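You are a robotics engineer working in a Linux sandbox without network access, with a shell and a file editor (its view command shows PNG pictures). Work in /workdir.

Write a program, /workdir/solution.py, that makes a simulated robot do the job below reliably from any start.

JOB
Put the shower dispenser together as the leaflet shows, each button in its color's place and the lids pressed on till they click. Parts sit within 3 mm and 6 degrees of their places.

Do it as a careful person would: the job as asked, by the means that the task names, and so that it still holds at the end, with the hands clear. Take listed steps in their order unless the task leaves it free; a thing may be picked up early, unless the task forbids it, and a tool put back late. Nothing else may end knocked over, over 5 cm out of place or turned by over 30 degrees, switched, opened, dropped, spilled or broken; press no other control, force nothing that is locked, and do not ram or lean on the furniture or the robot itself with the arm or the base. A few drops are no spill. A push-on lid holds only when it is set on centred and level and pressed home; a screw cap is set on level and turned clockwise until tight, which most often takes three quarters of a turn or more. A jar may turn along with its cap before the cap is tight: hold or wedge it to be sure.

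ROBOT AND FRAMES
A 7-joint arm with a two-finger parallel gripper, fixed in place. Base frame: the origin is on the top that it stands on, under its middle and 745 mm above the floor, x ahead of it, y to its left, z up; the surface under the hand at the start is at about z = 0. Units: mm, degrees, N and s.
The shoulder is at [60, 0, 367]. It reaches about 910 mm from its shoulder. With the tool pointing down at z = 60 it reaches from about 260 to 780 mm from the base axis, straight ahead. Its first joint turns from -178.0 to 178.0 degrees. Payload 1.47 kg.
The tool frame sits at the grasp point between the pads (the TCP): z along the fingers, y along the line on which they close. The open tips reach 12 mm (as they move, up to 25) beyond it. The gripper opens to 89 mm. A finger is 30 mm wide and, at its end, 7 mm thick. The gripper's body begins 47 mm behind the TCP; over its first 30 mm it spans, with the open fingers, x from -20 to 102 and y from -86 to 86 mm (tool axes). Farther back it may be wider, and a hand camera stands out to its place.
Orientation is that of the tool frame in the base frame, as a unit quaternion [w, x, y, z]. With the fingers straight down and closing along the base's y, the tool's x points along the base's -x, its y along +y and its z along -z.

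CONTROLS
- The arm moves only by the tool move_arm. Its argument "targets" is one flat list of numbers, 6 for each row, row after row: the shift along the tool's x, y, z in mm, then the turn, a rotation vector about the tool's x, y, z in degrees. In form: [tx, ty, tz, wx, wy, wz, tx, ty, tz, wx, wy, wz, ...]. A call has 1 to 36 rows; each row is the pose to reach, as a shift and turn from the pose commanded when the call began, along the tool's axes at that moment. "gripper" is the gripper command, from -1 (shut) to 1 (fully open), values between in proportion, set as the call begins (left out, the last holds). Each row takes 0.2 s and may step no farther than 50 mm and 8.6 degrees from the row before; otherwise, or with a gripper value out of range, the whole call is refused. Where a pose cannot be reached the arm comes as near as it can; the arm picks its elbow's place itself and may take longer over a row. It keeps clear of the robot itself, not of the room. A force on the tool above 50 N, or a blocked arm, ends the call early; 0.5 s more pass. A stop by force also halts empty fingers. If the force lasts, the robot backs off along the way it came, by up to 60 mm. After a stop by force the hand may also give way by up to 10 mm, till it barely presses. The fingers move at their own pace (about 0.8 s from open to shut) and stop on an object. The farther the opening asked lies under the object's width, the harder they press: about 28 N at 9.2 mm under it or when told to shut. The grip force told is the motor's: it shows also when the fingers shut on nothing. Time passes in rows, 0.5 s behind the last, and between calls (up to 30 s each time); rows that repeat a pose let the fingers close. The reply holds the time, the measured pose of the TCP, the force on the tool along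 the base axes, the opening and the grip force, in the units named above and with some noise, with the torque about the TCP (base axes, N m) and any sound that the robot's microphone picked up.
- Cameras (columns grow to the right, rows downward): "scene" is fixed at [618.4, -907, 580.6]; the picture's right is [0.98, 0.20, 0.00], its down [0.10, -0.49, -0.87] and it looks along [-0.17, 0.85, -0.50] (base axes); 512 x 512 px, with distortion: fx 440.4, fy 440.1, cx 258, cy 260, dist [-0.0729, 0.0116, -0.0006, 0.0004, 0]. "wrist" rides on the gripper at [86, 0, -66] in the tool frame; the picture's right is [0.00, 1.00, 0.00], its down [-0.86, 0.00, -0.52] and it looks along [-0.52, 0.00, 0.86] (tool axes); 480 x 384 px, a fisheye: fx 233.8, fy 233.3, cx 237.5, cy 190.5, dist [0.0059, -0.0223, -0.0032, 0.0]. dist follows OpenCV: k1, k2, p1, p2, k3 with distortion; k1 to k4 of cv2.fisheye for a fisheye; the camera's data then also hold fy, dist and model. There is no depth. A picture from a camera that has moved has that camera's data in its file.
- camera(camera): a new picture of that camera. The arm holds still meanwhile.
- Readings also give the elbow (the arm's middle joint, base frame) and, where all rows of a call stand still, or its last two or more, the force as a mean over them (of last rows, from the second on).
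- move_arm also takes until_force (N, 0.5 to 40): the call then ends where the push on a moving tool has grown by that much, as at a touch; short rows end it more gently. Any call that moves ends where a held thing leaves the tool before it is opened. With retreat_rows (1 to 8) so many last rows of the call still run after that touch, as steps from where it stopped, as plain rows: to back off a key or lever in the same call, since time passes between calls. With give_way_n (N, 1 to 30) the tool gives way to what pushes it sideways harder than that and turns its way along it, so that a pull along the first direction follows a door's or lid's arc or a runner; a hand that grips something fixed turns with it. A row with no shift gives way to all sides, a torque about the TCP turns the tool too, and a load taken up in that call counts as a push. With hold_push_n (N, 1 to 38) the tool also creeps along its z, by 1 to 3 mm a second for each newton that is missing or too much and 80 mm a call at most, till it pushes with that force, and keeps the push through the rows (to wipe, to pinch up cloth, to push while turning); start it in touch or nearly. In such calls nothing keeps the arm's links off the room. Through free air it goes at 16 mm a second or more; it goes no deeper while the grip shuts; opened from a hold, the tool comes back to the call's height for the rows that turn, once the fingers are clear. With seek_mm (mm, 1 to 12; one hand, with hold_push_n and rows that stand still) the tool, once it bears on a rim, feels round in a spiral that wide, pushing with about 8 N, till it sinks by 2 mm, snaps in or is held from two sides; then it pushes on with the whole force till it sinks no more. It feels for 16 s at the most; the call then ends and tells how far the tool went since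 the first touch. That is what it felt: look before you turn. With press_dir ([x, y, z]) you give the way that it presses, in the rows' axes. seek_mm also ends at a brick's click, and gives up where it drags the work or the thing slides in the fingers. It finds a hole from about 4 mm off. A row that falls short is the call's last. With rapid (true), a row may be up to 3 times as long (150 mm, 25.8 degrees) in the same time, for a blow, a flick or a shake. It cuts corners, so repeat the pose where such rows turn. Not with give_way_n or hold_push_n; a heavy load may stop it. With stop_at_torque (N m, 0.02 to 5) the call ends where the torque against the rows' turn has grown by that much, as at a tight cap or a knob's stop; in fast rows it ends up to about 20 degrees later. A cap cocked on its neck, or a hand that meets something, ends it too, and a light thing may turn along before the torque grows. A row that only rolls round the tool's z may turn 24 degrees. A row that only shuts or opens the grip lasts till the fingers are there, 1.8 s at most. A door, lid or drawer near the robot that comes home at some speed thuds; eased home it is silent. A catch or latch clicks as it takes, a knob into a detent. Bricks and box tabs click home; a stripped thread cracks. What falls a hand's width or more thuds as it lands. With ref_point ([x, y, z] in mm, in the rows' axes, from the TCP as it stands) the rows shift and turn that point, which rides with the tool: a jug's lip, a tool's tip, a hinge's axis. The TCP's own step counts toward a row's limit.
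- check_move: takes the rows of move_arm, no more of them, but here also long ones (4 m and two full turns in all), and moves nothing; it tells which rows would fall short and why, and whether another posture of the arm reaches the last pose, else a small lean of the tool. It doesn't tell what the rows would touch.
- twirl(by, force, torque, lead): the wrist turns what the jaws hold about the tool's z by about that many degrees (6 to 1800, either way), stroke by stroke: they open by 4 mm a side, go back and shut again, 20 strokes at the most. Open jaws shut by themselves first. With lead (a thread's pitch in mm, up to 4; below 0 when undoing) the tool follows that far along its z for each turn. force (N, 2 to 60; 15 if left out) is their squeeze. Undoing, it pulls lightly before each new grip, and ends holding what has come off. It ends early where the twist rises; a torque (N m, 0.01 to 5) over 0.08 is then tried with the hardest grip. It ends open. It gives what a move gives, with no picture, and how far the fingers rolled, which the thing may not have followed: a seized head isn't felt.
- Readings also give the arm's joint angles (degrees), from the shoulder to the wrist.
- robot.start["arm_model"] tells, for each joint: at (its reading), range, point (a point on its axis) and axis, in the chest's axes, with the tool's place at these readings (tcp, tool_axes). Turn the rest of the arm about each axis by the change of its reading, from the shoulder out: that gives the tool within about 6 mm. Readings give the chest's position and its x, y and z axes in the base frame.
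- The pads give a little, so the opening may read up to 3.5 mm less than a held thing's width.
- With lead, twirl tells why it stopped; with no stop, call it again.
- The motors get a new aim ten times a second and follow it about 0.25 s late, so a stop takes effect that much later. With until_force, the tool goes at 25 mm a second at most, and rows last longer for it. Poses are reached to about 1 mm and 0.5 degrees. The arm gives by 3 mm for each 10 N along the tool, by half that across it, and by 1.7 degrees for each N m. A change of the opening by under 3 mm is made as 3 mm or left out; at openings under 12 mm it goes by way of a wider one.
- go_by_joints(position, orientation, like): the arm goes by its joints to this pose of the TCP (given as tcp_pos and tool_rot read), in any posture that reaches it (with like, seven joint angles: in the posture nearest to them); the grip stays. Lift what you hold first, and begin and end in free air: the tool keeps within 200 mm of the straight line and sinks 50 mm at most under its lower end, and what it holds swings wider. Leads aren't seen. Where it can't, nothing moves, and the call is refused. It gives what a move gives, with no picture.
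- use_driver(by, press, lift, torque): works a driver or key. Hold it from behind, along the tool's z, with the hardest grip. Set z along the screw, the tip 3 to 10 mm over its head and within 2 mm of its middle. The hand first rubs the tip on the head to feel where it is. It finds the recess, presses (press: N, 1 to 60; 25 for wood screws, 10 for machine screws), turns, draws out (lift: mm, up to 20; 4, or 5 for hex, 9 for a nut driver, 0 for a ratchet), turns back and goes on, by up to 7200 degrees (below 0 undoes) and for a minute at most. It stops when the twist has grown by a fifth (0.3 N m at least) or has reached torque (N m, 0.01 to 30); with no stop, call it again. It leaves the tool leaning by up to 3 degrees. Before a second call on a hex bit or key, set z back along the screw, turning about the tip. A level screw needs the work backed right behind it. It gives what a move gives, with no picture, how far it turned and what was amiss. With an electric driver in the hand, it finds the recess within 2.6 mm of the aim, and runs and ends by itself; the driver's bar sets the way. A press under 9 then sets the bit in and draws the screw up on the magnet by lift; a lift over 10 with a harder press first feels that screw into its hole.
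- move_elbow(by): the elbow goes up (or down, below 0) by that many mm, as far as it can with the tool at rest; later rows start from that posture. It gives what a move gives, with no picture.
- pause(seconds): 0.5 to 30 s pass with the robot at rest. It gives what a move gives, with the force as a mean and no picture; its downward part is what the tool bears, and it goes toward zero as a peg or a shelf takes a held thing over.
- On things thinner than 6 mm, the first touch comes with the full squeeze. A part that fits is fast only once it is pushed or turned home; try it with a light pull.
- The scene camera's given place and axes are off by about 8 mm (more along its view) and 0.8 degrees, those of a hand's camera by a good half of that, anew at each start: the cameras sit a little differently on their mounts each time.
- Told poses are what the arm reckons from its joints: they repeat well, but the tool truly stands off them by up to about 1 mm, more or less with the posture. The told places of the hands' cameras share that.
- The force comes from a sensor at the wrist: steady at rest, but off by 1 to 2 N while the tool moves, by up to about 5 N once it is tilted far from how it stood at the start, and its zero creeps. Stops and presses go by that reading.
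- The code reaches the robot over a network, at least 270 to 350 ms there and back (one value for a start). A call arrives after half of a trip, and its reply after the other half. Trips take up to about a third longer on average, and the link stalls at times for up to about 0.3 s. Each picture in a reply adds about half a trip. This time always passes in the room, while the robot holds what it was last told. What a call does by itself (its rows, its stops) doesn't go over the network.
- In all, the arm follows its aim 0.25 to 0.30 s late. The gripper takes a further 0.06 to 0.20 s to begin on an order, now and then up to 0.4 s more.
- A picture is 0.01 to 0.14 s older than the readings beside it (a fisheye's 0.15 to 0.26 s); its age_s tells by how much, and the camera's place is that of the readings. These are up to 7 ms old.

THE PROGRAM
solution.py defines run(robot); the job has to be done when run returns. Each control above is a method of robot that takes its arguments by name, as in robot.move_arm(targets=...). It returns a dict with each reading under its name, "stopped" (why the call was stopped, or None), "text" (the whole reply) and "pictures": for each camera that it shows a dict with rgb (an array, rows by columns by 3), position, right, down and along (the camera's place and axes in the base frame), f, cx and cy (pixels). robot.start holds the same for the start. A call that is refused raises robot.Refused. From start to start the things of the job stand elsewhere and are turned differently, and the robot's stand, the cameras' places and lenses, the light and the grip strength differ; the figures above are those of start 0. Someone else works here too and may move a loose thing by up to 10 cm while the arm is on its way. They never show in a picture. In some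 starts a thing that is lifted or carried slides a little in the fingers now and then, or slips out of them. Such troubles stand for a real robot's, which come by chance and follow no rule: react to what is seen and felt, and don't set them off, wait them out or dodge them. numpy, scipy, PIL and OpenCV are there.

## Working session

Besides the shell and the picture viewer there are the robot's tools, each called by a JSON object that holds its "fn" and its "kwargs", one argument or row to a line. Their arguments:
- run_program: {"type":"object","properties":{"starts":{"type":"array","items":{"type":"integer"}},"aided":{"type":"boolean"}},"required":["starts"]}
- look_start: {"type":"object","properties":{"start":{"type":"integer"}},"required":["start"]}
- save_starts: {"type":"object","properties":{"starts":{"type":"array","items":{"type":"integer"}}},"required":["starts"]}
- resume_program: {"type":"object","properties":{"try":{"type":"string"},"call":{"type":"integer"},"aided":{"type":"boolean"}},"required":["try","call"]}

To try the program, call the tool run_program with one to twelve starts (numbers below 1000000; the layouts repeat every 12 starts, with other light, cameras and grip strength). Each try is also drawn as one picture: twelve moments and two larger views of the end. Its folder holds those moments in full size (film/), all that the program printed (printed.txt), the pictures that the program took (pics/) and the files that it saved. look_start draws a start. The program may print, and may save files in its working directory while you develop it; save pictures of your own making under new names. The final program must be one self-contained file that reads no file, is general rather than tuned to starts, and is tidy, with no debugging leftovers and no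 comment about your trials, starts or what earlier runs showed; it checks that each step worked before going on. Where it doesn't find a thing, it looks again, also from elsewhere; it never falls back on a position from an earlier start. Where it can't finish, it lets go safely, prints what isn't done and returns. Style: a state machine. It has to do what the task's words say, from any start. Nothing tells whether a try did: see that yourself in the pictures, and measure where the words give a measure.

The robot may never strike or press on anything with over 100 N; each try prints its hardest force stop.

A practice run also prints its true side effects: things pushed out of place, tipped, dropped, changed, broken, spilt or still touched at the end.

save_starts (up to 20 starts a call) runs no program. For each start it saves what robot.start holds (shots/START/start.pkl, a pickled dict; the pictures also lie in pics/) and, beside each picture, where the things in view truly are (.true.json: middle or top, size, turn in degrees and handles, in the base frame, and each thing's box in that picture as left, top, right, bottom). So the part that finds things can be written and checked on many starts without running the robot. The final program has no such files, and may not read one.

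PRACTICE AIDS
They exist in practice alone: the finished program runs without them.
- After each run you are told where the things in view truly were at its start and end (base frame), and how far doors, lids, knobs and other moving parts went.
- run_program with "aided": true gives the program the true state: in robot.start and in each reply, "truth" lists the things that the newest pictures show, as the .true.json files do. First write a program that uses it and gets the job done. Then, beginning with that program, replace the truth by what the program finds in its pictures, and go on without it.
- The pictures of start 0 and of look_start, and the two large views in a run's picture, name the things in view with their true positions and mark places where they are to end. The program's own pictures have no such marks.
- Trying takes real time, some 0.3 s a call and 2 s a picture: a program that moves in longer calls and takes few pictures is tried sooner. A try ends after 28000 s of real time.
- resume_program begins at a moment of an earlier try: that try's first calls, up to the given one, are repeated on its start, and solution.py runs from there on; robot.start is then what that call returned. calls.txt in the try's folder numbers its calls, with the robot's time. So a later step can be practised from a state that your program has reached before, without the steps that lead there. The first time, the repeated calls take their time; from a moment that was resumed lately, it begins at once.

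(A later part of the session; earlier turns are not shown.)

```bash
cd /workdir; cat src/h_find.py src/i_grasp.py
```

```text
# ---------------------------------------------------------------- finding things

KIT = (PUMP, BUTTON, CHAMBER, LID)


def clearest(views, point, solids, count):
    """The pictures that show a point on the table from nearest by."""
    around = point + grid([-25, 25], [-25, 25], [15])
    showing = [view for view in views if view.sees(around, solids).mean() > 0.7]
    return sorted(showing, key=lambda view: norm((view.eye - point) * [1.5, 1.5, 1]))[:count]


class Patch:
    """A picture laid flat around a spot on the table, to try silhouettes on."""

    CELL, SIZE, SLIDE = 1.5, 200, 16

    def __init__(self, view, spot, solids):
        self.eye, self.spot, self.level = view.eye, spot, spot[2] + 20
        axis = (np.arange(self.SIZE) - self.SIZE / 2) * self.CELL
        points = grid(axis, axis, [self.level]) + [*spot[:2], 0]
        behind = points + (points - self.eye) * 18 / (self.eye[2] - self.level)
        seen = view.sees(behind[::2], solids, grow=0.5).repeat(2)
        foreign, vivid = view.sample(view.foreign, points), view.sample(view.vivid, points)
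        self.evidence = [(np.where(seen, value - 0.6, -0.03)).astype(np.float32).reshape(self.SIZE, -1)
                         for value in (foreign - vivid, 0.55 * foreign + 0.45 * vivid - 0.35 * (foreign - vivid))]

    def scores(self, shape, pose):
        """The area in mm^2 that speaks for the shape's silhouette, for small shifts of the pose."""
        corners = pose.to_world(shape.corners)
        flat = self.eye[:2] + (corners - self.eye)[:, :2] * (self.level - self.eye[2]) / (corners[:, 2:] - self.eye[2])
        pixels = np.clip((flat - self.spot[:2]) / self.CELL + self.SIZE / 2, self.SLIDE, self.SIZE - self.SLIDE - 2)
        low, high = pixels.min(0).astype(int), pixels.max(0).astype(int) + 2
        mask = np.zeros(high - low, np.float32)
        for box in ((pixels - low)[:, ::-1] * 16).astype(np.int32).reshape(-1, 8, 2):
            cv2.fillConvexPoly(mask, cv2.convexHull(box), 1.0, cv2.LINE_4, 4)
        (r0, c0), (r1, c1) = low - self.SLIDE, high + self.SLIDE
        return cv2.matchTemplate(self.evidence[shape is BUTTON][r0:r1, c0:c1], mask, cv2.TM_CCORR) * self.CELL ** 2


def guesses(patches, shape, rest):
    """The best poses of a shape in one of its rests, one for each quarter turn, with their scores."""
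    found, spot = [], patches[0].spot
    for yaw in range(0, 360 // (shape.symmetry if rest == 0 else 1), 10):
        pose = shape.resting(rest, spot, yaw)
        scores = sum(patch.scores(shape, pose) for patch in patches) / len(patches)
        shift = (np.array(np.unravel_index(scores.argmax(), scores.shape)) - Patch.SLIDE) * Patch.CELL
        found.append((float(scores.max()), pose.shifted([*shift, 0])))
    best = int(np.argmax([score for score, _ in found]))
    quarters = [[found[(best + quarter + k) % len(found)] for k in (-1, 0, 1)] for quarter in range(0, len(found), 9)]
    return [max(quarter, key=lambda guess: guess[0]) for quarter in quarters]


def hue(pairs):
    """The direction of the strong colour at some points, from (view, points) pairs; None if there is none."""
    weights = np.concatenate([view.sample(view.vivid, points) for view, points in pairs])
    chroma = np.concatenate([view.sample(view.chroma, points)[:, :2] for view, points in pairs])
    return unit(weights @ (chroma - [0.15, 0])) if weights.mean() > 0.1 else None


def detail(shape, pose, views, solids=()):
    """How well a shape's signs show as they should, per picture; below 0 if they speak against the pose."""
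    total = 0.0
    for view, (normal, line, aside, stands_out) in itertools.product(views, shape.signs):
        sight = pose.to_local(view.eye) - line.mean(0)
        lines = pose.to_world([line, line + aside, line - aside])
        if unit(sight) @ normal > 0.25 and view.sees(np.vstack(lines), solids, grow=1.0).all():
            tones = np.log(view.sample(view.smooth, lines) + 8).mean(1)
            contrast = np.clip((norm(tones[1:] - tones[0]).min() - 0.32) / 0.12, -1, 1)
            total += (contrast if stands_out else -contrast) * min(unit(sight) @ normal * 400 / norm(sight), 1)
    return total / len(views)


def oriented(shape, pose, views, solids, margin):
    """A pose, or that quarter turn of it for which the shape's keys show more clearly by some margin."""
    def clearness(turned):
        marks = [Marks(view, shape, turned, 2.0, solids) for view in views]
        return np.mean([(m.agreement[shape.on_key[m.index]] - 0.3).sum() for m in marks]) + margin * (turned is pose)

    return max([pose] + [pose @ Pose.flat(0, 0, yaw) for yaw in (90, 180, 270)], key=clearness)


class Part:
    """A loose part on a surface at some `level`; `seat` is set if it lies astray close to that seat."""

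    def __init__(self, shape, pose, level=0.0, seat=None):
        self.shape, self.pose, self.level, self.seat = shape, pose, level, seat
        self.hue = seat and seat.hue
        self.examined = level > 0

    @property
    def spot(self):
        return np.array([*self.pose.to_world(self.shape.middle)[:2], self.level])


def recognise(spot, views, solids, shapes=KIT):
    """The part that lies near a spot on a level surface, or None."""
    if not views:
        return None
    patches = [Patch(view, spot, solids) for view in views]
    around = spot + grid(np.linspace(-20, 20, 9), np.linspace(-20, 20, 9), [10])
    vivid = np.mean([view.sample(view.vivid, around) for view in views])
    shapes = [shape for shape in shapes if (vivid > 0.02 if shape is BUTTON else vivid < 0.25)]
    trials = [(score * (1.0 if rest == 0 else 0.9), shape, rest, pose) for shape in shapes
              for rest in range(len(shape.rests)) for score, pose in guesses(patches, shape, rest)]
    trials.sort(key=lambda trial: -trial[0])
    best = (0.0, None)
    for _, shape, rest, pose in [trial for trial in trials[:12] if trial[0] > max(0.7 * trials[0][0], 100)]:
        pose = fit(shape, pose, views, solids, reaches=(3, 2, 1.5))
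        area = np.mean([patch.scores(shape, pose)[Patch.SLIDE, Patch.SLIDE] for patch in patches])
        share = agreement(shape, pose, views, solids)[0]
        merit = area * (1.0 + share + 0.2 * detail(shape, pose, views, solids)) * (1.0 if rest == 0 else 0.9)
        if share > 0.35 and area > 0.1 * shape.radius ** 2 and merit > best[0]:
            best = merit, Part(shape, pose, spot[2])
    part = best[1]
    if part and part.shape is BUTTON:
        inside = part.pose.to_world(grid(np.linspace(-18, 18, 7), [-4, 4], [6, 15, 24]))
        part.hue = hue([(view, inside) for view in views])
        return None if part.hue is None else part
    if part:
        part.pose = fit(part.shape, oriented(part.shape, part.pose, views, solids, 3.0), views, solids, reaches=(2, 1.5))
    return part


# ---------------------------------------------------------------- grasps

# Heights that clear the loose parts wherever they may have been moved to: all of them, and the lids.
CARRY_HEIGHT, LOW_CARRY_HEIGHT = 112.0, 45.0
# Leans of the fingers in degrees, each with how far the tips reach past the middle of the gripped faces.
LEANS = [(lean, 8) for lean in range(-60, 61, 15)] + [(-45, -3), (45, -3), (-60, 2), (60, 2)]


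class Grasp:
    """A way to hold a shape: the tool's pose in the shape's frame and the width between the pads."""

    def __init__(self, shape, tool, width):
        self.shape, self.tool, self.width = shape, tool, width
        self.load = shape, tool.inv()

    @property
    def seats(self):
        """Whether the part can go into its seat in this grasp."""
        return self.tool.R[2, 2] < -0.8 and (abs(self.tool.R[0, 1]) > 0.9 or self.shape in (CHAMBER, LID))


def grasps(shape, pose):
    """Grasps on a shape as it lies, from above and leaning about the line on which the fingers close."""
    floor = pose.to_world(shape.corners)[:, 2].min()
    for axis, box in shape.grips:
        if abs(pose.R[2, axis]) > 0.2:
            continue
        corners = pose.to_world(box_corners(box))
        width, top = box[2 * axis + 1] - box[2 * axis], corners[:, 2].max()
        for sign, (lean, beyond) in itertools.product((1, -1), LEANS):
            closing = sign * pose.R[:, axis]
            down = unit(closing * closing[2] - Z)
            R = np.stack([np.cross(closing, down), closing, down], 1) @ rot(1, lean)
            tips = corners.mean(0)
            tips[2] = max(top - shape.depth, floor + 4 + 15.7 * abs(R[2, 0]))
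            tips += R[:, 2] * [beyond, beyond, 0]
            tool = Pose(tips - R[:, 2] * finger_reach(width), R)
            yield Grasp(shape, pose.inv() @ tool, width)


class Access:
    """A straight way in to a tool pose, from a hover pose that the arm can travel to.

    `exit` is the step out for each mm of height, and the height of the hover pose."""

    def __init__(self, tool, hover, opening, goals, cost):
        self.tool, self.hover, self.opening, self.goals, self.cost = tool, hover, opening, goals, cost
        self.exit = (hover.p - tool.p) / (hover.p - tool.p)[2], hover.p[2]


def lowest_point(tool, opening, load):
    boxes = [(tool, box) for box in [*finger_boxes(opening), *FITTINGS]]
    if load:
        boxes += [(tool @ load[1], box) for box in load[0].bulk]
    return min(frame.to_world(box_corners(box))[:, 2].min() for frame, box in boxes)


def access(pose, grasp, obstacles, travel, seat=None):
    """The best way to bring the hand to a grasp on a part at some pose and away again, or None.

    The hover pose is clear of the `travel` obstacles. Into a seat, the way is straight down."""
    tool = pose @ grasp.tool
    rise = (seat.hover if seat else CARRY_HEIGHT + 8) - lowest_point(tool, grasp.width, grasp.load)
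    for gap in (16.0, 10.0, 6.0):
        opening = min(grasp.width + gap, Arm.WIDE)
        room = min(obstacles.tool_clearance([tool], width) for width in (opening, grasp.width))
        if room > 0:
            break
    else:
        return None
    inner = obstacles.reach(tool)
    if not inner:
        return None
    best = None
    for way in [Z, tool.R[:, 2] / tool.R[2, 2]] if tool.R[2, 2] > -0.99 and not seat else [Z]:
        line = [tool.shifted(way * height) for height in np.linspace(0, rise, 12)]
        if obstacles.tool_clearance(line, opening) < 0:
            continue
        if not seat and obstacles.tool_clearance(line[1:], grasp.width, grasp.load) < -2:
            continue
        if travel.tool_clearance(line[-1:], opening, grasp.load) < 2:
            continue
        goals = [(outer[0][0], (cost + outer[0][1]) / 2) for q, cost in inner for outer in [travel.reach(line[-1], q)] if outer]
        if goals:
            goals.sort(key=lambda goal: goal[1])
            cost = goals[0][1] + (16 - gap) / 5 + max(6 - room, 0) / 3 + (np.arccos(np.clip(-tool.R[2, 2], -1, 1)) / 0.45) ** 2
            if best is None or cost < best.cost:
                best = Access(tool, line[-1], opening, goals, cost)
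    return best


def quarter_turns(R):
    """How many quarter turns a part is from standing upright."""
    return 1 - round(R[2, 2])


class Planner:
    """Chooses grasps, and resting places for changing a grasp, in a scene."""

    REGRASP_COST = 7.0

    def __init__(self, scene, part, margin):
        self.scene, self.part, self.shape = scene, part, part.shape
        self.near = scene.obstacles(part, margin=margin)
        self.travel = scene.obstacles(part, CARRY_HEIGHT, margin)
        chambers = sum(seat.shape is CHAMBER and not seat.filled for seat in scene.seats) - (part.shape is CHAMBER)
        self.carrying = self.travel if chambers else scene.obstacles(part, LOW_CARRY_HEIGHT, margin)
        self.places = {}

    def access(self, pose, grasp, seat=None):
        """A way in, dearer for each time that one like it has led nowhere."""
        way = access(pose, grasp, self.near, self.travel, seat)
        if way:
            way.cost += 8.0 * sum(max(way.tool.gap(tool)) < 12 for tool in self.scene.failed)
        return way

    def picks(self, pose):
        """The grasps within reach on the part at some pose, with their ways in, the easiest first."""
        seat = self.part.seat if pose is self.part.pose else None
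        found = [(grasp, self.access(pose, grasp, seat)) for grasp in grasps(self.shape, pose)]
        return sorted([pair for pair in found if pair[1]], key=lambda pair: pair[1].cost)

    def seating(self, grasp, seat):
        """The best way into a seat with a grasp, as the seated pose and its access, or None."""
        found = []
        for quarter in range(self.shape.symmetry if grasp.seats else 0):
            pose = self.scene.stand @ seat.local @ Pose.flat(0, 0, 90 * quarter)
            way = self.access(pose, grasp, seat)
            if way:
                way.cost += 1.0 + way.tool.R[:, 0] @ self.scene.stand.R[:, 1]
                found.append((pose, way))
        return min(found, key=lambda pair: pair[1].cost, default=None)

    def direct(self, pose, seats, picks=None):
        """Ways to take the part from a pose straight to a seat: cost, grasp, way in and seat."""
        found = []
        for grasp, way in self.picks(pose) if picks is None else picks:
            options = [(self.seating(grasp, seat), seat) for seat in seats]
            found += [(way.cost + option[1].cost, grasp, way, seat) for option, seat in options if option]
            if len(found) >= 4 * len(seats):
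                break
        return sorted(found, key=lambda plan: plan[0])

    def clearings(self):
        """A few well separated spots with room around them, in easy reach."""
        table = self.scene.table
        spots = grid(np.arange(-400, 700, 20), np.arange(-640, 641, 20), [25.0])
        reach, bearing = norm(spots[:, :2] - SHOULDER[:2]), np.arctan2(spots[:, 1], spots[:, 0] - SHOULDER[0])
        spots = spots[(reach > 270) & (reach < 590) & (np.abs(bearing) < 1.85) & (table.inset(spots) > 110)]
        room = np.min([box_distance(pose.to_local(spots), boxes) - (50 if boxes[:, 5].max() > 100 else 0)
                       for pose, boxes in self.scene.fixtures() + self.scene.others(self.part)], 0)
        merit = np.where(room > 50, np.minimum(room, 130) - 0.04 * norm(spots - self.scene.stand.p), -np.inf)
        found = []
        while len(found) < 3 and merit.max(initial=-np.inf) > -np.inf:
            found.append(spots[merit.argmax()] * [1, 1, 0])
            merit[norm(spots - found[-1]) < 120] = -np.inf
        return found

    def onward(self, pose, seats):
        """What it costs to get the part from a pose into a seat, by turns towards upright if it lies."""
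        turns = quarter_turns(pose.R)
        if not turns:
            return min((plan[0] for plan in self.direct(pose, seats)), default=np.inf)
        return min((way.cost + staged[0] for grasp in grasps(self.shape, pose)
                    if (staged := self.staging(grasp, seats, turns)) and (way := self.access(pose, grasp))), default=np.inf)

    def resting_place(self, grasp, rest, seats):
        """The best place to bring the part to one of its rests from a grasp: cost, pose and access; or None."""
        for spot in self.clearings:
            poses = [self.shape.resting(rest, spot, yaw) for yaw in range(0, 360, 45)]
            ways = sorted([(pose, way) for pose in poses if (way := self.access(pose, grasp))], key=lambda pair: pair[1].cost)
            places = ((way.cost + self.REGRASP_COST + (self.onward(pose, seats) if seats else 0), pose, way) for pose, way in ways)
            found = list(itertools.islice((place for place in places if place[0] < np.inf), 4 if rest else 1))
            if found:
                return min(found, key=lambda place: place[0])
        return None

    def staging(self, grasp, seats, turns=3):
        """The most upright resting place from a grasp, under so many quarter turns, that leads on to the seats."""
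        for rest, R in sorted(enumerate(self.shape.rests), key=lambda pair: quarter_turns(pair[1])):
            _, closing, fingers = (R @ grasp.tool.R)[2]
            if quarter_turns(R) < turns and abs(closing) < 0.1 and fingers < -0.45:
                key = rest, len(seats), *np.round(grasp.tool.p / 2), *np.round(grasp.tool.R * 10).ravel()
                if key not in self.places:
                    self.places[key] = self.resting_place(grasp, rest, seats)
                if self.places[key]:
                    return self.places[key]
        return None

    def plans(self, seats):
        """Ways to begin with the part, the best first: cost, grasp, way in, and a seat or None for a regrasp."""
        picks = self.picks(self.part.pose)
        found = self.direct(self.part.pose, seats, picks)
        for some, turns in ((picks, quarter_turns(self.part.pose.R)), (picks[:3], 3)):
            if not found or found[0][3] and found[0][0] > self.REGRASP_COST + 3:
                found += [(way.cost + staged[0], grasp, way, None) for grasp, way in some
                          if (staged := self.staging(grasp, seats, turns))]
        return sorted(found, key=lambda plan: plan[0])
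```

```bash
cd /workdir; cat src/j_scene.py
```

```text
# ---------------------------------------------------------------- what is where

ON_STAND = np.array([1.5, 1.5, 2.0, 1.0, 1.0, 2.0])
ASTRAY = np.array([4.0, 4.0, 4.0, 6.0, 6.0, 8.0])


class Seat:
    """A part's place on the stand. The part first meets its guides `entry` mm above it.

    It is brought there at the height `hover`, aimed `lead` mm in front of it, pushed home with
    `press` N at most, and lowered no farther than to `stop` mm above it."""

    def __init__(self, shape, bay, y, z, entry, hover, lead, press, stop):
        self.shape, self.bay = shape, bay
        self.entry, self.hover, self.lead, self.press, self.stop = entry, hover, lead, press, stop
        self.local = Pose((BAYS[bay], y, z))
        self.hue = None
        self.filled = self.clicked = False

    def tipped(self, angle):
        """The part's pose on the stand when the pump of its bay tips forward."""
        hinge = Pose((BAYS[self.bay], SEAT_Y - 20, SEAT_Z))
        return hinge @ Pose(R=rot(0, angle)) @ hinge.inv() @ self.local

    def strays(self):
        """Poses on the stand in which the part may have come to rest beside its place."""
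        if self.shape is BUTTON:
            return [self.tipped(angle) for angle in (15, 26, 37, 48)] + [self.local.shifted(self.entry * Z)]
        yaws = (0, 22, 45, -22) if self.shape is LID else (0, 15, -15)
        return [self.local @ Pose.flat(x, y, yaw, min(self.entry, 8))
                for x, y, yaw in grid([0, -8, 8], [0, -8, 8], yaws)] + [self.local.shifted(self.entry * Z)]

    def takes(self, part, seats):
        if part.shape is not self.shape or part.hue is None:
            return part.shape is self.shape
        return self is max((seat for seat in seats if seat.hue is not None), key=lambda seat: seat.hue @ part.hue)

    def __str__(self):
        return f"{('left', 'middle', 'right')[self.bay]} {self.shape.name}"


class Scene:
    """The table, the stand with its seats in the leaflet's order, the leaflet and the loose parts."""

    def __init__(self):
        self.table = TableMap()
        self.views = []
        self.stand = self.leaflet = None
        self.loose = []
        self.failed = []
        self.seats = [Seat(shape, bay, *place) for shape, *place in (
            (PUMP, SEAT_Y, SEAT_Z, 6.0, 140.0, 0.2, 6.0, -5.0),
            (BUTTON, SEAT_Y - 47.1, SEAT_Z + 6.6, 22.7, 135.0, 1.4, 1.5, 0.4),
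            (CHAMBER, SEAT_Y, SEAT_Z + 34, 36.0, 185.0, 0.0, 8.0, -5.0),
            (LID, SEAT_Y, SEAT_Z + 117.2, 6.8, 215.0, 0.0, 26.0, -5.0)) for bay in range(3)]

    @property
    def easel(self):
        return self.leaflet @ LEAFLET_ON_EASEL.inv()

    def built(self):
        return [(self.stand @ seat.local, seat.shape.bulk) for seat in self.seats if seat.filled]

    def fixtures(self):
        solids = [(BASE, MOUNT)]
        if self.leaflet:
            solids += [(self.leaflet, LEAFLET.bulk), (self.easel, EASEL)]
        return solids + ([(self.stand, STAND.bulk), *self.built()] if self.stand else [])

    def others(self, part=None):
        return [(other.pose, other.shape.bulk) for other in self.loose if other is not part]

    def around_part(self, part=None):
        """What hides a loose part, or shows beside it."""
        return self.screens() if part and part.level else self.fixtures() + self.others(part) + [self.table.surround()]

    def obstacles(self, without=None, floor=1.0, margin=1.5):
        """Everything but one loose part; until the leaflet and the stand are found, all under their height."""
        solids = [(BASE, GROUND, floor if self.leaflet and self.stand else 290.0)]
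        solids += [(pose, boxes, margin) for pose, boxes in self.fixtures() + self.others(without)]
        return Obstacles(solids + [(self.table.frame, self.table.walls(), 0.0)])

    def seats_for(self, part):
        return [seat for seat in self.seats if not seat.filled and seat.takes(part, self.seats)]

    def unmoved(self, shape, pose, least):
        """Whether the stand or the leaflet has been found, and no picture tells against its pose."""
        if not pose:
            return False
        solids = [(BASE, MOUNT)] + (self.built() if self.stand else [])
        views = [view for view in self.views if view.sees(pose.to_world(shape.corners), solids).mean() > 0.6]
        return not views or agreement(shape, fit(shape, pose, views, solids), views, solids)[0] > least

    def refit_stand(self, views):
        stand = fit(STAND, self.stand, views, [(BASE, MOUNT), *self.built()], FLAT)
        if agreement(STAND, stand, views, [(BASE, MOUNT), *self.built()])[0] < 0.4:
            raise Setback("the stand is not where it was seen", around(self.stand.p))
        self.stand = stand

    def screens(self, without=None):
        """What hides things on the stand."""
        return [(BASE, MOUNT), (self.stand, STAND.boxes[:3])] + [
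            (self.stand @ seat.local, seat.shape.boxes) for seat in self.seats if seat.filled and seat is not without]

    def seated(self, seat, views):
        """How well pictures show a part sitting in a seat, from 0 to 1."""
        target = self.stand @ seat.local
        pose = fit(seat.shape, target, views, self.screens(seat), spread=ON_STAND, frame=target)
        distance, angle = target.gap(oriented(seat.shape, pose, views, self.screens(seat), 7.0))
        return agreement(seat.shape, pose, views, self.screens(seat))[0] * (distance < 4 and angle < 5)

    def find_stray(self, seat, views):
        """How well pictures show the part of a seat lying beside its place, and that part."""
        best = (0.0, None)
        for pose in [self.stand @ local for local in seat.strays()]:
            pose = fit(seat.shape, pose, views, self.screens(seat), spread=ASTRAY, frame=pose, reaches=(6, 4, 3, 2, 1.5))
            pose = oriented(seat.shape, pose, views, self.screens(seat), 7.0)
            if max((self.stand @ seat.local).gap(pose)) > 4:
                share = agreement(seat.shape, pose, views, self.screens(seat))[0]
                best = max(best, (share, Part(seat.shape, pose, SEAT_Z, seat)), key=lambda trial: trial[0])
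        return best

    def review(self, views):
        """Brings up to date which seats are filled and what lies astray on the stand."""
        self.loose = [part for part in self.loose if not part.level]
        step = self.step()
        for seat in reversed(self.seats):
            covers = [other for other in self.seats if other.filled and other.shape is CHAMBER]
            covers += [part.seat for part in self.loose if part.seat]
            sought = seat.shape is step and any(other.shape is step for other in self.missing())
            if (seat.filled or sought) and not (seat.shape is PUMP and any(other.bay == seat.bay for other in covers)):
                share = self.seated(seat, views)
                stray_share, stray = self.find_stray(seat, views) if share < 0.5 else (0.0, None)
                astray = stray_share > max(share + 0.1, 0.4)
                seat.filled = not astray and share > (0.38 if seat.filled else 0.47)
                seat.clicked &= seat.filled
                self.loose += [stray] * int(astray)
        if any(seat.shape is BUTTON for seat in self.missing()):
            self.search_plate(views)

    def search_plate(self, views):
        """Looks for a button that has fallen onto the plate in front of the pumps."""
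        spots = self.stand.to_world(grid(np.arange(-116, 117, 4), np.arange(-62, -15, 4), [PLATE_Z]))
        seen = np.array([view.sees(spots + 8 * Z, self.screens()) for view in views])
        vivid = (seen * [view.sample(view.vivid, spots + 8 * Z) for view in views]).sum(0) / (seen.sum(0) + 1)
        part = vivid.max() > 0.4 and recognise(spots[vivid.argmax()], views, self.screens(), [BUTTON])
        if part and any(seat.takes(part, self.seats) for seat in self.missing()):
            self.loose.append(part)

    def step(self):
        """The shape that the leaflet's current step is about, or None when all is in place."""
        return next((seat.shape for seat in self.seats if not seat.filled), None)

    def missing(self):
        """The free seats for which no part is known to lie anywhere."""
        free = [seat for seat in self.seats if not seat.filled]
        for part in self.loose:
            taken = next((seat for seat in free if seat.takes(part, self.seats)), None)
            free = [seat for seat in free if seat is not taken]
        return free

    def add(self, view):
        self.views.append(view)
        self.table.add(view, self.fixtures())

    def redraw(self, mount):
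        self.table.forget()
        for view in self.views:
            view.set_mount(mount)
            self.table.add(view, self.fixtures())

    def footprint(self, pose, boxes, margin):
        near = np.flatnonzero(norm(self.table.points - pose.p) < 400)
        heights = np.array([[0, 0, 0], [0, 0, 15], [0, 0, 30]])
        covered = np.zeros(len(self.table.points), bool)
        covered[near] = box_distance(pose.to_local(self.table.points[near, None] + heights), boxes).min(1) < margin
        return covered

    def find_leaflet(self):
        self.leaflet, free = None, np.ones(len(self.table.points), bool)
        pose = self.table.match([-205, 205, 0, 130], [-235, 235, -30, 60], free) @ LEAFLET_ON_EASEL
        pose = fit(LEAFLET, pose, self.views, self.fixtures(), reaches=(10, 8, 6, 4, 3, 2))
        self.leaflet = pose if agreement(LEAFLET, pose, self.views, self.fixtures())[0] > 0.3 else None
        return self.leaflet

    def find_stand(self, calibrate):
        """Finds the stand in the overviews, either way round."""
        self.stand, mount = None, self.views[0].mount
        free = ~self.footprint(self.easel, np.array([[-215, 215, 0, 300, 0, 10.0]]), 5)
        rough, best = self.table.match([-120, 120, -65, 65], [-140, 140, -85, 85], free), (0.35, None, mount)
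        for yaw in (0, 180):
            pose = rough @ Pose.flat(0, 0, yaw)
            for _ in range(2):
                pose = fit(STAND, pose, self.views, self.fixtures(), FLAT, reaches=WIDE_REACHES, calibrate=calibrate)
            built = [(pose @ seat.local, seat.shape.bulk) for seat in self.seats if seat.filled]
            share = agreement(STAND, pose, self.views, self.fixtures() + built)[0]
            best = max(best, (share, pose, self.views[0].mount), key=lambda trial: trial[0])
            for view in self.views:
                view.set_mount(mount)
        _, self.stand, mount = best
        self.redraw(mount)
        return self.stand

    def read_leaflet(self, views):
        """Takes the buttons' colours, from left to right, from the leaflet's plan view."""
        bars = [self.leaflet.to_world(grid(x + np.linspace(-14, 14, 15), [0], np.linspace(34, 54, 11))) for x in PLAN_BARS]
        solids = [solid for solid in self.fixtures() if solid[1] is not EASEL and solid[0] is not self.leaflet]
        views = [view for view in views if view.sees(np.vstack(bars), solids).all()
                 and unit(self.leaflet.to_local(view.eye))[1] < -0.3]
        for view in sorted(views, key=lambda view: norm(view.eye - bars[1][0])):
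            hues = [hue([(view, bar)]) for bar in bars]
            if all(h is not None for h in hues) and all(a @ b < 0.8 for a, b in itertools.combinations(hues, 2)):
                for seat in self.seats:
                    seat.hue = hues[seat.bay] if seat.shape is BUTTON else None
                return True
        return False

    def find_parts(self, focus, radius):
        """Makes out the loose parts anew around a focus, and wherever else the top is covered by something unknown."""
        table = self.table
        cells = [norm(table.points - part.spot).argmin() for part in self.loose]
        self.loose = [part for part, cell in zip(self.loose, cells) if part.level or not table.looks[cell]
                      or table.covered[cell] > 0.5 and (norm(part.spot - focus) > radius or table.looks[cell] < 2)]
        unknown = (table.covered > 0.5) & (table.looks > 0) & (table.inset(table.points) > 12)
        unknown &= ~self.footprint(self.stand, STAND.bulk[:1], 8) & ~self.footprint(self.easel, EASEL[:1], 8)
        for pose, boxes in self.others():
            unknown &= ~self.footprint(pose, boxes, 14)
        for _ in range(30):
            thickness = cv2.distanceTransform(unknown.reshape(table.shape).astype(np.uint8), cv2.DIST_L2, 5)
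            thickness = cv2.blur(thickness, (3, 3)).ravel() * unknown
            if thickness.max() < 1.0 or not self.missing():
                break
            spot = table.points[thickness.argmax()] * [1, 1, 0]
            solids = self.around_part()
            part = recognise(spot, clearest(self.views, spot, solids, 3), solids)
            unknown &= norm(table.points - spot) > 18
            before = self.missing()
            if part and self.obstacles(floor=-50).clearance(part.pose.p[None], part.pose.R[None], part.shape.bulk)[0] > -6:
                self.loose.append(part)
                unknown &= ~self.footprint(part.pose, part.shape.bulk, 14)
                if self.missing() == before:
                    self.loose.pop()
```

```bash
cd /workdir; cat src/k_job.py
```

```text
# ---------------------------------------------------------------- the job

IN_HAND = np.array([0.8, 0.3, 0.8, 0.5, 1.5, 0.3])
NUDGED = np.array([2.0, 2.0, 0.4, 0.002, 0.002, 0.6])
# How far a part may have slid down between the pads.
SLIDES = (2, 4, 6, 8, 10, 12.5, 15)
# Offsets on the stand at which a part is tried, one after another, until it goes in.
SEARCH = [(0, 0), (0, -1.3), (0, 0), (0, 1.5), (-1.6, -0.5), (1.6, -0.5), (0, -2.8), (0, 2.8)]


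class Assembly:
    """The state machine: each state does one step, checks it, and returns the next state."""

    MAX_STATES, MAX_SETBACKS_IN_A_ROW = 400, 10

    def __init__(self, robot):
        self.robot, self.arm, self.scene = robot, Arm(robot), Scene()
        self.focus, self.visited = EVERYWHERE, []
        self.part = self.grasp = self.way = self.seat = self.target = self.exit = None

    def run(self):
        state, setbacks, progress = self.begin, 0, 0
        for _ in range(self.MAX_STATES):
            try:
                state = state()
            except (Setback, self.robot.Refused) as setback:
                print(f"Setback: {setback}.")
                filled = sum(seat.filled for seat in self.scene.seats)
                setbacks, progress = 1 if filled > progress else setbacks + 1, max(filled, progress)
                self.focus = getattr(setback, "focus", None) or self.focus
                state = self.recover if setbacks < self.MAX_SETBACKS_IN_A_ROW else None
            if not state:
                break
        self.withdraw()
        left = [str(seat) for seat in self.scene.seats if not seat.filled or seat.shape is LID and not seat.clicked]
        print(f"Not done: {', '.join(left)}." if left else "The dispenser is put together.")

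    # Getting about

    def travel(self, goals, obstacles, opening=0.0, count=4):
        """Takes the hand to one of some postures, with a load low over the table if it can; False if there is no way."""
        arm, table, refused = self.arm, self.scene.table, []
        goals = sorted(goals, key=lambda goal: goal[1] + joint_travel(arm.joints, goal[0]) / 600)[:count]
        for careful, (goal, _) in itertools.product((True, False) if arm.load else (False,), goals):
            ends = np.array([arm.pose.p, tool_at(goal).p])

            def allowed(q):
                tcp = link_frames(q)[-1][0]
                safe = (tcp[:, 2] < ends[:, 2].max() + 130) & (table.inset(tcp) > min(table.inset(ends).min() - 10, 80))
                return np.all([safe | (not careful)] + [np.abs(q - bad).max(1) > 10 for bad in refused], 0)

            for _ in range(3):
                path = obstacles.joint_path(arm.joints, goal, max(arm.opening, opening), arm.load, allowed)
                if not path:
                    break
                failed = arm.follow(path)
                if failed is None:
                    return True
                refused.append(failed)
        return False

    def look_from(self, tools, showing=None):
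        """A picture from one of some tool poses, an early one if it is as easy to get to, that shows some points; or None."""
        scene = self.scene
        obstacles, screens = scene.obstacles(floor=CARRY_HEIGHT), scene.fixtures() + scene.others(self.part)

        def usable(tool):
            eye = (tool @ WRIST_CAMERA).p
            hidden = showing is not None and any(
                sight_blocked(pose.to_local(showing), pose.to_local(eye), boxes, 3.0).mean() > 0.15 for pose, boxes in screens)
            return not hidden and obstacles.tool_clearance([tool], self.arm.opening) > 15

        reachable = filter(None, ([goal for goal in obstacles.reach(tool) if goal[1] < 8] for tool in tools if usable(tool)))
        while batch := list(itertools.islice(reachable, 6)):
            if self.travel([(q, cost + 0.7 * k) for k, goals in enumerate(batch) for q, cost in goals], obstacles, count=6):
                return self.arm.look()
        return None

    def overview(self, least_area):
        """Adds the overview that shows most that is new, if it shows enough."""
        poses = self.scene.table.survey_poses(*self.focus, self.scene.fixtures())
        view = self.look_from(tool for area, tool in poses if area > least_area
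                              and all(norm(tool.p - place) > 90 for place in self.visited))
        if view:
            self.visited.append(view.tool.p)
            self.scene.add(view)
        return view

    @staticmethod
    def aimed_at(point, heading, distance, lean=0.0):
        """The tool pose from which the camera looks straight at a point."""
        R = tool_axes(heading, lean)
        return Pose(point - R @ (WRIST_CAMERA.p + distance * WRIST_CAMERA.R[:, 2]), R)

    def stand_views(self, turn_by, distance, point=(0, 10, 60)):
        stand = self.scene.stand
        return [self.aimed_at(stand.to_world(point), stand.yaw + 90 + turn_by + aside, distance + more, lean)
                for more in (0, 60) for aside, lean in itertools.product((0, 20, -20), (0, -20))]

    def release(self, opening):
        self.arm.load = None
        self.arm.set_opening(opening)
        self.back_out()

    def back_out(self):
        """Draws the hand straight out to the height it came in from."""
        if self.exit:
            (out, height), self.exit = self.exit, None
            self.arm.move(self.arm.pose.shifted(out * (height - self.arm.pose.p[2])))

    def withdraw(self):
        """Sets down what is still held and leaves the hand clear."""
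        arm = self.arm
        try:
            self.back_out()
            if arm.load:
                try:
                    self.put_aside()()
                except Setback:
                    pass
            if arm.load:
                arm.move(arm.pose.shifted(-arm.pose.p[2] * Z), step=8, until_force=4)
                arm.load = None
                arm.set_opening(self.grasp.width + 12)
            arm.move(arm.pose.shifted(max(290 - arm.pose.p[2], 0) * Z))
        except (Setback, self.robot.Refused) as setback:
            print(f"Setback: {setback}.")

    # States that look

    def begin(self):
        pictures, arm = self.robot.start["pictures"], self.arm
        self.scene.table.add(View(pictures["scene"]), self.scene.fixtures())
        self.scene.add(View(pictures["wrist"], arm.opening))
        arm.move(arm.pose.shifted(max(360 - arm.pose.p[2], 0) * Z), opening=Arm.WIDE)
        return self.survey

    def survey(self):
        scene = self.scene
        while self.overview(40000 if self.focus is EVERYWHERE else 8000):
            pass
        if not scene.unmoved(LEAFLET, scene.leaflet, 0.2) and not scene.find_leaflet():
            raise Setback("the leaflet was not found", EVERYWHERE)
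        if not scene.unmoved(STAND, scene.stand, 0.4) and not scene.find_stand(calibrate=not self.arm.mount.any()):
            raise Setback("the stand was not found", EVERYWHERE)
        if not self.arm.mount.any():
            return self.calibrate
        return self.inspect if norm(scene.stand.p - self.focus[0]) < self.focus[1] + 60 else self.find_parts

    def calibrate(self):
        """Finds how the camera sits on the hand, from pictures of the stand from all sides."""
        scene = self.scene
        facing = wrap(np.degrees(np.arctan2(*(scene.stand.p - SHOULDER)[1::-1])) - scene.stand.yaw - 90)
        turns = sorted((0, 90, 180, 270), key=lambda turn_by: (turn_by - facing) % 360)
        views = [view for turn_by in turns if (view := self.look_from(self.stand_views(turn_by, 230)))]
        for view in views:
            view.set_mount(scene.views[0].mount)
        if len(views) < 2:
            raise Setback("the stand could not be seen from close by", EVERYWHERE)
        stand, solids = scene.stand, [(BASE, MOUNT)]
        for reaches in (WIDE_REACHES, WIDE_REACHES, (3, 2, 1.5, 1.5)):
            stand = fit(STAND, stand, views + scene.views, solids, FLAT, reaches=reaches, calibrate=True)
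        if agreement(STAND, stand, views, solids)[0] < 0.45:
            raise Setback("the stand is not where it was seen", EVERYWHERE)
        self.arm.mount, scene.stand = views[0].mount, stand
        scene.views += views
        scene.redraw(self.arm.mount)
        scene.leaflet = fit(LEAFLET, scene.leaflet, scene.views, solids + [(stand, STAND.bulk)])
        return self.find_parts

    def find_parts(self):
        scene = self.scene
        if not any(seat.hue is not None for seat in scene.seats) and not scene.read_leaflet(scene.views):
            plan = scene.leaflet.to_world([PLAN_BARS[1], 0, 45])
            view = self.look_from(self.aimed_at(plan, scene.easel.yaw + 90 + aside, distance)
                                  for distance in (300, 380) for aside in (0, 30, -30))
            if not (view and scene.read_leaflet([view])):
                raise Setback("the leaflet could not be read", EVERYWHERE)
        scene.find_parts(*self.focus)
        if scene.missing() and self.focus is not EVERYWHERE:
            self.focus = EVERYWHERE
            return self.survey
        while scene.missing() and self.overview(1500):
            scene.find_parts(*self.focus)
        self.focus = None
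        return self.choose

    def inspect(self):
        """Looks the stand over from three sides."""
        scene = self.scene
        views = [view for turn_by in (-50, 0, 50) if (view := self.look_from(self.stand_views(turn_by, 230, (0, -10, 100))))]
        if len(views) < 2:
            raise Setback("the stand could not be seen from close by", EVERYWHERE)
        scene.refit_stand(views)
        scene.review(views)
        if self.focus:
            return self.find_parts
        if scene.missing():
            raise Setback("a part has left its place", around(scene.stand.p))
        return self.choose

    def examine(self):
        """Makes sure from two sides which way round the chosen part lies."""
        scene, part = self.scene, self.part
        middle, level = part.pose.to_world(part.shape.middle), max(part.pose.R.T[:2], key=lambda axis: norm(axis[:2]))
        views = []
        for side in np.degrees(np.arctan2(level[1], level[0])) + [0, 90]:
            headings = sorted([side, side + 180], key=lambda heading: -tool_axes(heading)[:, 0] @ self.arm.pose.R[:, 0])
            for stances in (((250, 8), (310, 8), (260, 0), (280, 22)), ((260, -12),)):
                tools = [self.aimed_at(middle, heading + aside, *stance)
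                         for aside in (0, 25, -25) for stance in stances for heading in headings]
                if view := self.look_from(tools, part.pose.to_world(part.shape.corners)):
                    views.append(view)
                    break
        if views:
            found = recognise(part.spot, views, scene.around_part(part), [part.shape])
            if not found:
                raise Setback(f"the {part.shape.name} is not where it was seen", around(part.spot))
            part.pose, part.hue = found.pose, found.hue
        part.examined = True
        return self.choose

    # States that work

    def choose(self):
        """Picks the next part of the leaflet's current step, and how to take it."""
        scene = self.scene
        for seat in scene.seats:
            if seat.shape is LID and seat.filled and not seat.clicked:
                self.seat = seat
                return self.press
        step = scene.step()
        if step is None:
            return None
        parts = [part for part in scene.loose if part.shape is step]
        for part in sorted(parts, key=lambda part: (-part.level, part is not self.part, norm(part.spot - scene.stand.p))):
            if not part.examined:
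                self.part = part
                return self.examine
            planner = Planner(scene, part, margin=1.5)
            for _, grasp, way, seat in planner.plans(scene.seats_for(part))[:6]:
                if self.travel(way.goals, planner.travel, way.opening):
                    self.part, self.grasp, self.way, self.seat = part, grasp, way, seat
                    return self.pick
        raise Setback(f"no {step.name} was found within reach", EVERYWHERE)

    def locate(self, views):
        """Brings the chosen part's pose up to date from close pictures."""
        scene, part = self.scene, self.part
        solids = scene.around_part(part)
        pose = fit(part.shape, part.pose, views, solids, *((ASTRAY / 2, part.pose) if part.seat else ()))
        if agreement(part.shape, pose, views[-1:], solids)[0] < 0.4:
            raise Setback(f"the {part.shape.name} is not where it was seen", around(part.spot))
        part.pose = pose

    def pick(self):
        arm, scene, part, grasp, way = self.arm, self.scene, self.part, self.grasp, self.way
        arm.move(way.hover, opening=way.opening, settle=3)
        views = [arm.look()]
        self.locate(views)
        scene.failed.append(way.tool)
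        if not arm.can_run(arm.rows(part.pose @ grasp.tool, 15.0)):
            raise Setback(f"the arm cannot get down to the {part.shape.name} this way")
        self.exit, out = way.exit, way.exit[0] * (part.shape.depth + 14)
        arm.reach((part.pose @ grasp.tool).shifted(out))
        views.append(arm.look())
        self.locate(views)
        tool = part.pose @ grasp.tool
        arm.move(tool.shifted(out * 0.8), settle=0)
        arm.move(tool, step=5, until_force=7)
        if arm.pose.gap(tool)[0] > 2.5:
            raise Setback(f"the fingers met something on their way to the {part.shape.name}", around(part.spot))
        arm.set_opening(0)
        if not -4 < arm.opening - grasp.width < 2:
            arm.set_opening(way.opening)
            raise Setback(f"the fingers did not close on the {part.shape.name}", around(part.spot))
        miss = tool.to_local(arm.pose.p) * [1, 0, 1]
        self.grasp = Grasp(part.shape, grasp.tool @ Pose(miss), grasp.width)
        arm.load, arm.grip_width = self.grasp.load, arm.opening
        scene.failed.pop()
        scene.loose.remove(part)
        if part.seat and part.shape is BUTTON and part.pose.R[2, 2] < 0.98:
            return self.straighten
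        (out, height), carrying = self.exit, Planner(scene, part, margin=1.5).carrying
        low = arm.pose.shifted(out * (height - arm.pose.p[2] - CARRY_HEIGHT + LOW_CARRY_HEIGHT + 2))
        if not part.seat and carrying.tool_clearance([low], arm.opening, arm.load) > 7:
            self.exit = out, low.p[2]
        part.seat = None
        self.back_out()
        return self.carry

    def straighten(self):
        """Swings a held button that has pulled its pump forward back up, and the pump with it."""
        arm, stand, seat = self.arm, self.scene.stand, self.part.seat
        self.seat, self.part.seat = seat, None
        local = stand.inv() @ arm.pose @ arm.load[1]
        angle = np.degrees(np.arctan2(local.R[2, 1], local.R[1, 1]))
        rest = seat.tipped(angle).twist_to(local)
        for share in np.linspace(1, 0, 7)[1:]:
            if arm.move(stand @ seat.tipped(angle * share).nudged(rest * share) @ self.grasp.tool, step=2, until_force=12):
                break
        self.exit = Z, arm.pose.p[2] + seat.hover - seat.local.p[2]
        self.release(self.way.opening)
        return self.verify

    def check_load(self, view):
        """Finds in a picture how the held part sits in the fingers, and returns that grasp."""
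        (shape, held), solids = self.grasp.load, self.scene.screens()
        pads = view.tool @ Pose((0, 0, 12))

        def trial(slide):
            pose = fit(shape, (view.tool @ held).shifted(-slide * Z), [view], solids, IN_HAND, pads, reaches=(3, 2, 1.5))
            share, count = agreement(shape, pose, [view], solids)
            return share * count, count, Grasp(shape, pose.inv() @ view.tool, self.grasp.width)

        shown, count, grasp = trial(0)
        if count < 25:
            return self.grasp
        best = max(map(trial, SLIDES), key=lambda result: result[0])
        if best[0] > max(1.2 * shown + 2.5, 0.45 * best[1]):
            self.grasp = grasp = best[2]
        elif shown < 0.3 * count:
            raise Setback(f"it is unclear how the {shape.name} sits in the fingers")
        self.arm.load = grasp.load
        return grasp

    def carry(self):
        """Takes the held part over its seat, if this grasp is meant for that."""
        if not self.seat:
            return self.put_aside
        view, planner = self.arm.look(), Planner(self.scene, self.part, margin=0.0)
        grasp = self.check_load(view)
        if grasp.shape is BUTTON:
            held, turned = view.tool @ grasp.load[1], Pose.flat(0, 0, 180)
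            if detail(BUTTON, held @ turned, [view]) > detail(BUTTON, held, [view]) + 2.8:
                self.grasp = grasp = Grasp(BUTTON, turned @ grasp.tool, grasp.width)
                self.arm.load = grasp.load
        seating = planner.seating(grasp, self.seat)
        if not seating:
            raise Setback(f"the {self.seat} cannot go in as it is held")
        self.target, self.way = seating
        if not self.travel(self.way.goals, planner.carrying):
            self.scene.failed.append(self.way.tool)
            raise Setback(f"there is no way to the place of the {self.seat}")
        return self.insert

    def put_aside(self):
        """Takes the held part over a clearing, turned so that it can be taken up in a better grasp."""
        arm, scene, part = self.arm, self.scene, self.part
        grasp = Grasp(part.shape, arm.load[1].inv(), self.grasp.width)
        planner = Planner(scene, part, margin=1.5)
        for seats in (scene.seats_for(part), []):
            staging = planner.staging(grasp, seats)
            if staging and self.travel(staging[2].goals, planner.carrying):
                _, self.target, self.way = staging
                return self.set_down
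        raise Setback(f"there is no way to put the {part.shape.name} anywhere")

    def set_down(self):
        """Lowers the held part until it touches the table, and lets go."""
        arm, part, way = self.arm, self.part, self.way
        self.scene.failed.append(way.tool)
        if not arm.can_run(arm.rows(way.tool, 15.0)):
            raise Setback(f"the arm cannot set the {part.shape.name} down this way")
        self.exit = way.exit
        arm.reach(way.tool.shifted(way.exit[0] * 25))
        arm.move(way.tool.shifted(-6 * Z), step=2, until_force=4)
        part.pose, part.level, part.examined = self.target.shifted((arm.pose.p - way.tool.p) * [1, 1, 0]), 0.0, False
        self.scene.loose.append(part)
        self.release(way.opening)
        return self.recover if self.focus else self.choose

    def sight_seat(self, local):
        """Takes a picture and returns where a place on the stand is and the tool pose that puts the held part there."""
        scene, view = self.scene, self.arm.look()
        grasp = self.check_load(view)
        solids = [(BASE, MOUNT), *scene.built(), (view.tool @ grasp.load[1], grasp.shape.bulk)]
        stand = fit(STAND, scene.stand, [view], solids, NUDGED)
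        if agreement(STAND, stand, [view], solids)[0] < 0.27:
            raise Setback("the stand is not where it was seen", around(scene.stand.p))
        if (stand @ local).gap(scene.stand @ local)[0] < 2:
            stand = scene.stand
        return stand @ local, stand @ local @ grasp.tool

    def lower(self, bottom, rest):
        """Lowers the held part in short steps, yielding to side forces, until it bears, clicks or is low enough.

        `bottom` is the height of the TCP with the part seated, and `rest` the force that is read in free air."""
        arm, seat = self.arm, self.seat
        for _ in range(45):
            height, push = arm.pose.p[2] - bottom, arm.force - rest
            if arm.clicked or height < seat.stop + 0.5 or push[2] > (seat.press if height < 4 else min(seat.press, 8)):
                break
            side = push * [1, 1, 0]
            excess = norm(side) - 0.8 - 0.3 * push[2]
            sliding = 6 < height < seat.entry - 5 and push[2] < 1
            down = min(4.0 if sliding else 1.5, height - seat.stop)
            arm.shift(unit(side) * (excess > 0) * min(0.3 + 0.15 * excess, 0.8) - down * Z)
        return arm.pose.p[2] - bottom

    def ease_back(self, rest):
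        """Eases a button that is on its pump backwards until the pump is felt to stand, so that it cannot topple."""
        back = self.scene.stand.R[:, 1]
        for _ in range(10):
            if (rest - self.arm.force) @ back > 0.8:
                break
            self.arm.shift(1.2 * back)
        self.arm.shift(-1.2 * back)

    def insert(self):
        arm, scene, seat = self.arm, self.scene, self.seat
        local = scene.stand.inv() @ self.target
        target, tool = self.sight_seat(local)
        scene.failed.append(self.way.tool)
        if not arm.can_run(arm.rows(tool, 15.0)):
            raise Setback(f"the arm cannot get down to the place of the {seat} this way")
        self.exit, arm.clicked = self.way.exit, False
        for x, y in SEARCH:
            arm.reach(tool.shifted((seat.entry + 12) * Z))
            target, tool = self.sight_seat(local)
            for _ in range(2):
                arm.shift(target.p + scene.stand.R @ [x, y - seat.lead, seat.entry + 3] - (arm.pose @ arm.load[1]).p)
            rest = arm.force
            short = self.lower(arm.pose.p[2] - (arm.pose @ arm.load[1]).p[2] + target.p[2], rest)
            if arm.clicked or short < 3:
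                break
            arm.shift((seat.entry + 5 - short) * Z)
        else:
            raise Setback(f"the {seat} stopped {short:.0f} mm short of its seat", around(scene.stand.p))
        scene.failed.pop()
        seat.clicked = arm.clicked
        arm.shift(max(arm.force[2] - rest[2] - 1.5, 0) * 0.3 * Z)
        if seat.shape is BUTTON:
            self.ease_back(rest)
        self.release(self.way.opening)
        return self.verify

    def verify(self):
        """Checks that the part sits in its place, and has the whole stand looked over when that ends a step."""
        if self.scene.seated(self.seat, [self.arm.look()]) < 0.45:
            raise Setback(f"the {self.seat} does not show in its place", around(self.scene.stand.p))
        self.seat.filled = True
        return self.choose if self.scene.step() is self.seat.shape else self.inspect

    def press(self):
        """Presses a lid that has not clicked yet home with the shut fingertips."""
        arm, scene, seat = self.arm, self.scene, self.seat
        top = (scene.stand @ seat.local).to_world([0, 0, 21]) + finger_reach(0) * Z
        obstacles = scene.obstacles(floor=CARRY_HEIGHT)
        arm.set_opening(0)
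        tools = [Pose(top + 30 * Z, tool_axes(scene.stand.yaw + turn_by)) for turn_by in (90, 0, 180, 270)]
        if not any(self.travel(obstacles.reach(tool), obstacles) for tool in tools):
            raise Setback(f"there is no way to the {seat}")
        arm.clicked = False
        arm.reach(Pose(top + 12 * Z, arm.pose.R))
        arm.move(Pose(top - 15 * Z, arm.pose.R), step=1, until_force=35)
        arm.move(Pose(top + 12 * Z, arm.pose.R))
        arm.move(Pose(top - 5 * Z, arm.pose.R), step=1, until_force=3)
        seat.clicked = arm.clicked or abs(arm.pose.p[2] - top[2]) < 2
        arm.move(Pose(top + 60 * Z, arm.pose.R), opening=Arm.WIDE)
        if not seat.clicked:
            seat.filled = False
            raise Setback(f"the {seat} did not click", around(scene.stand.p))
        return self.verify

    def recover(self):
        """Draws the hand out, frees it, and has the table looked at again where the setback asks for that."""
        arm, scene = self.arm, self.scene
        self.back_out()
        if arm.load:
            return self.put_aside
        if not self.focus:
            return self.choose
        arm.set_opening(Arm.WIDE)
        self.visited, scene.views = [], []
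        scene.table.forget()
        scene.add(arm.look())
        return self.survey


def run(robot):
    Assembly(robot).run()
```

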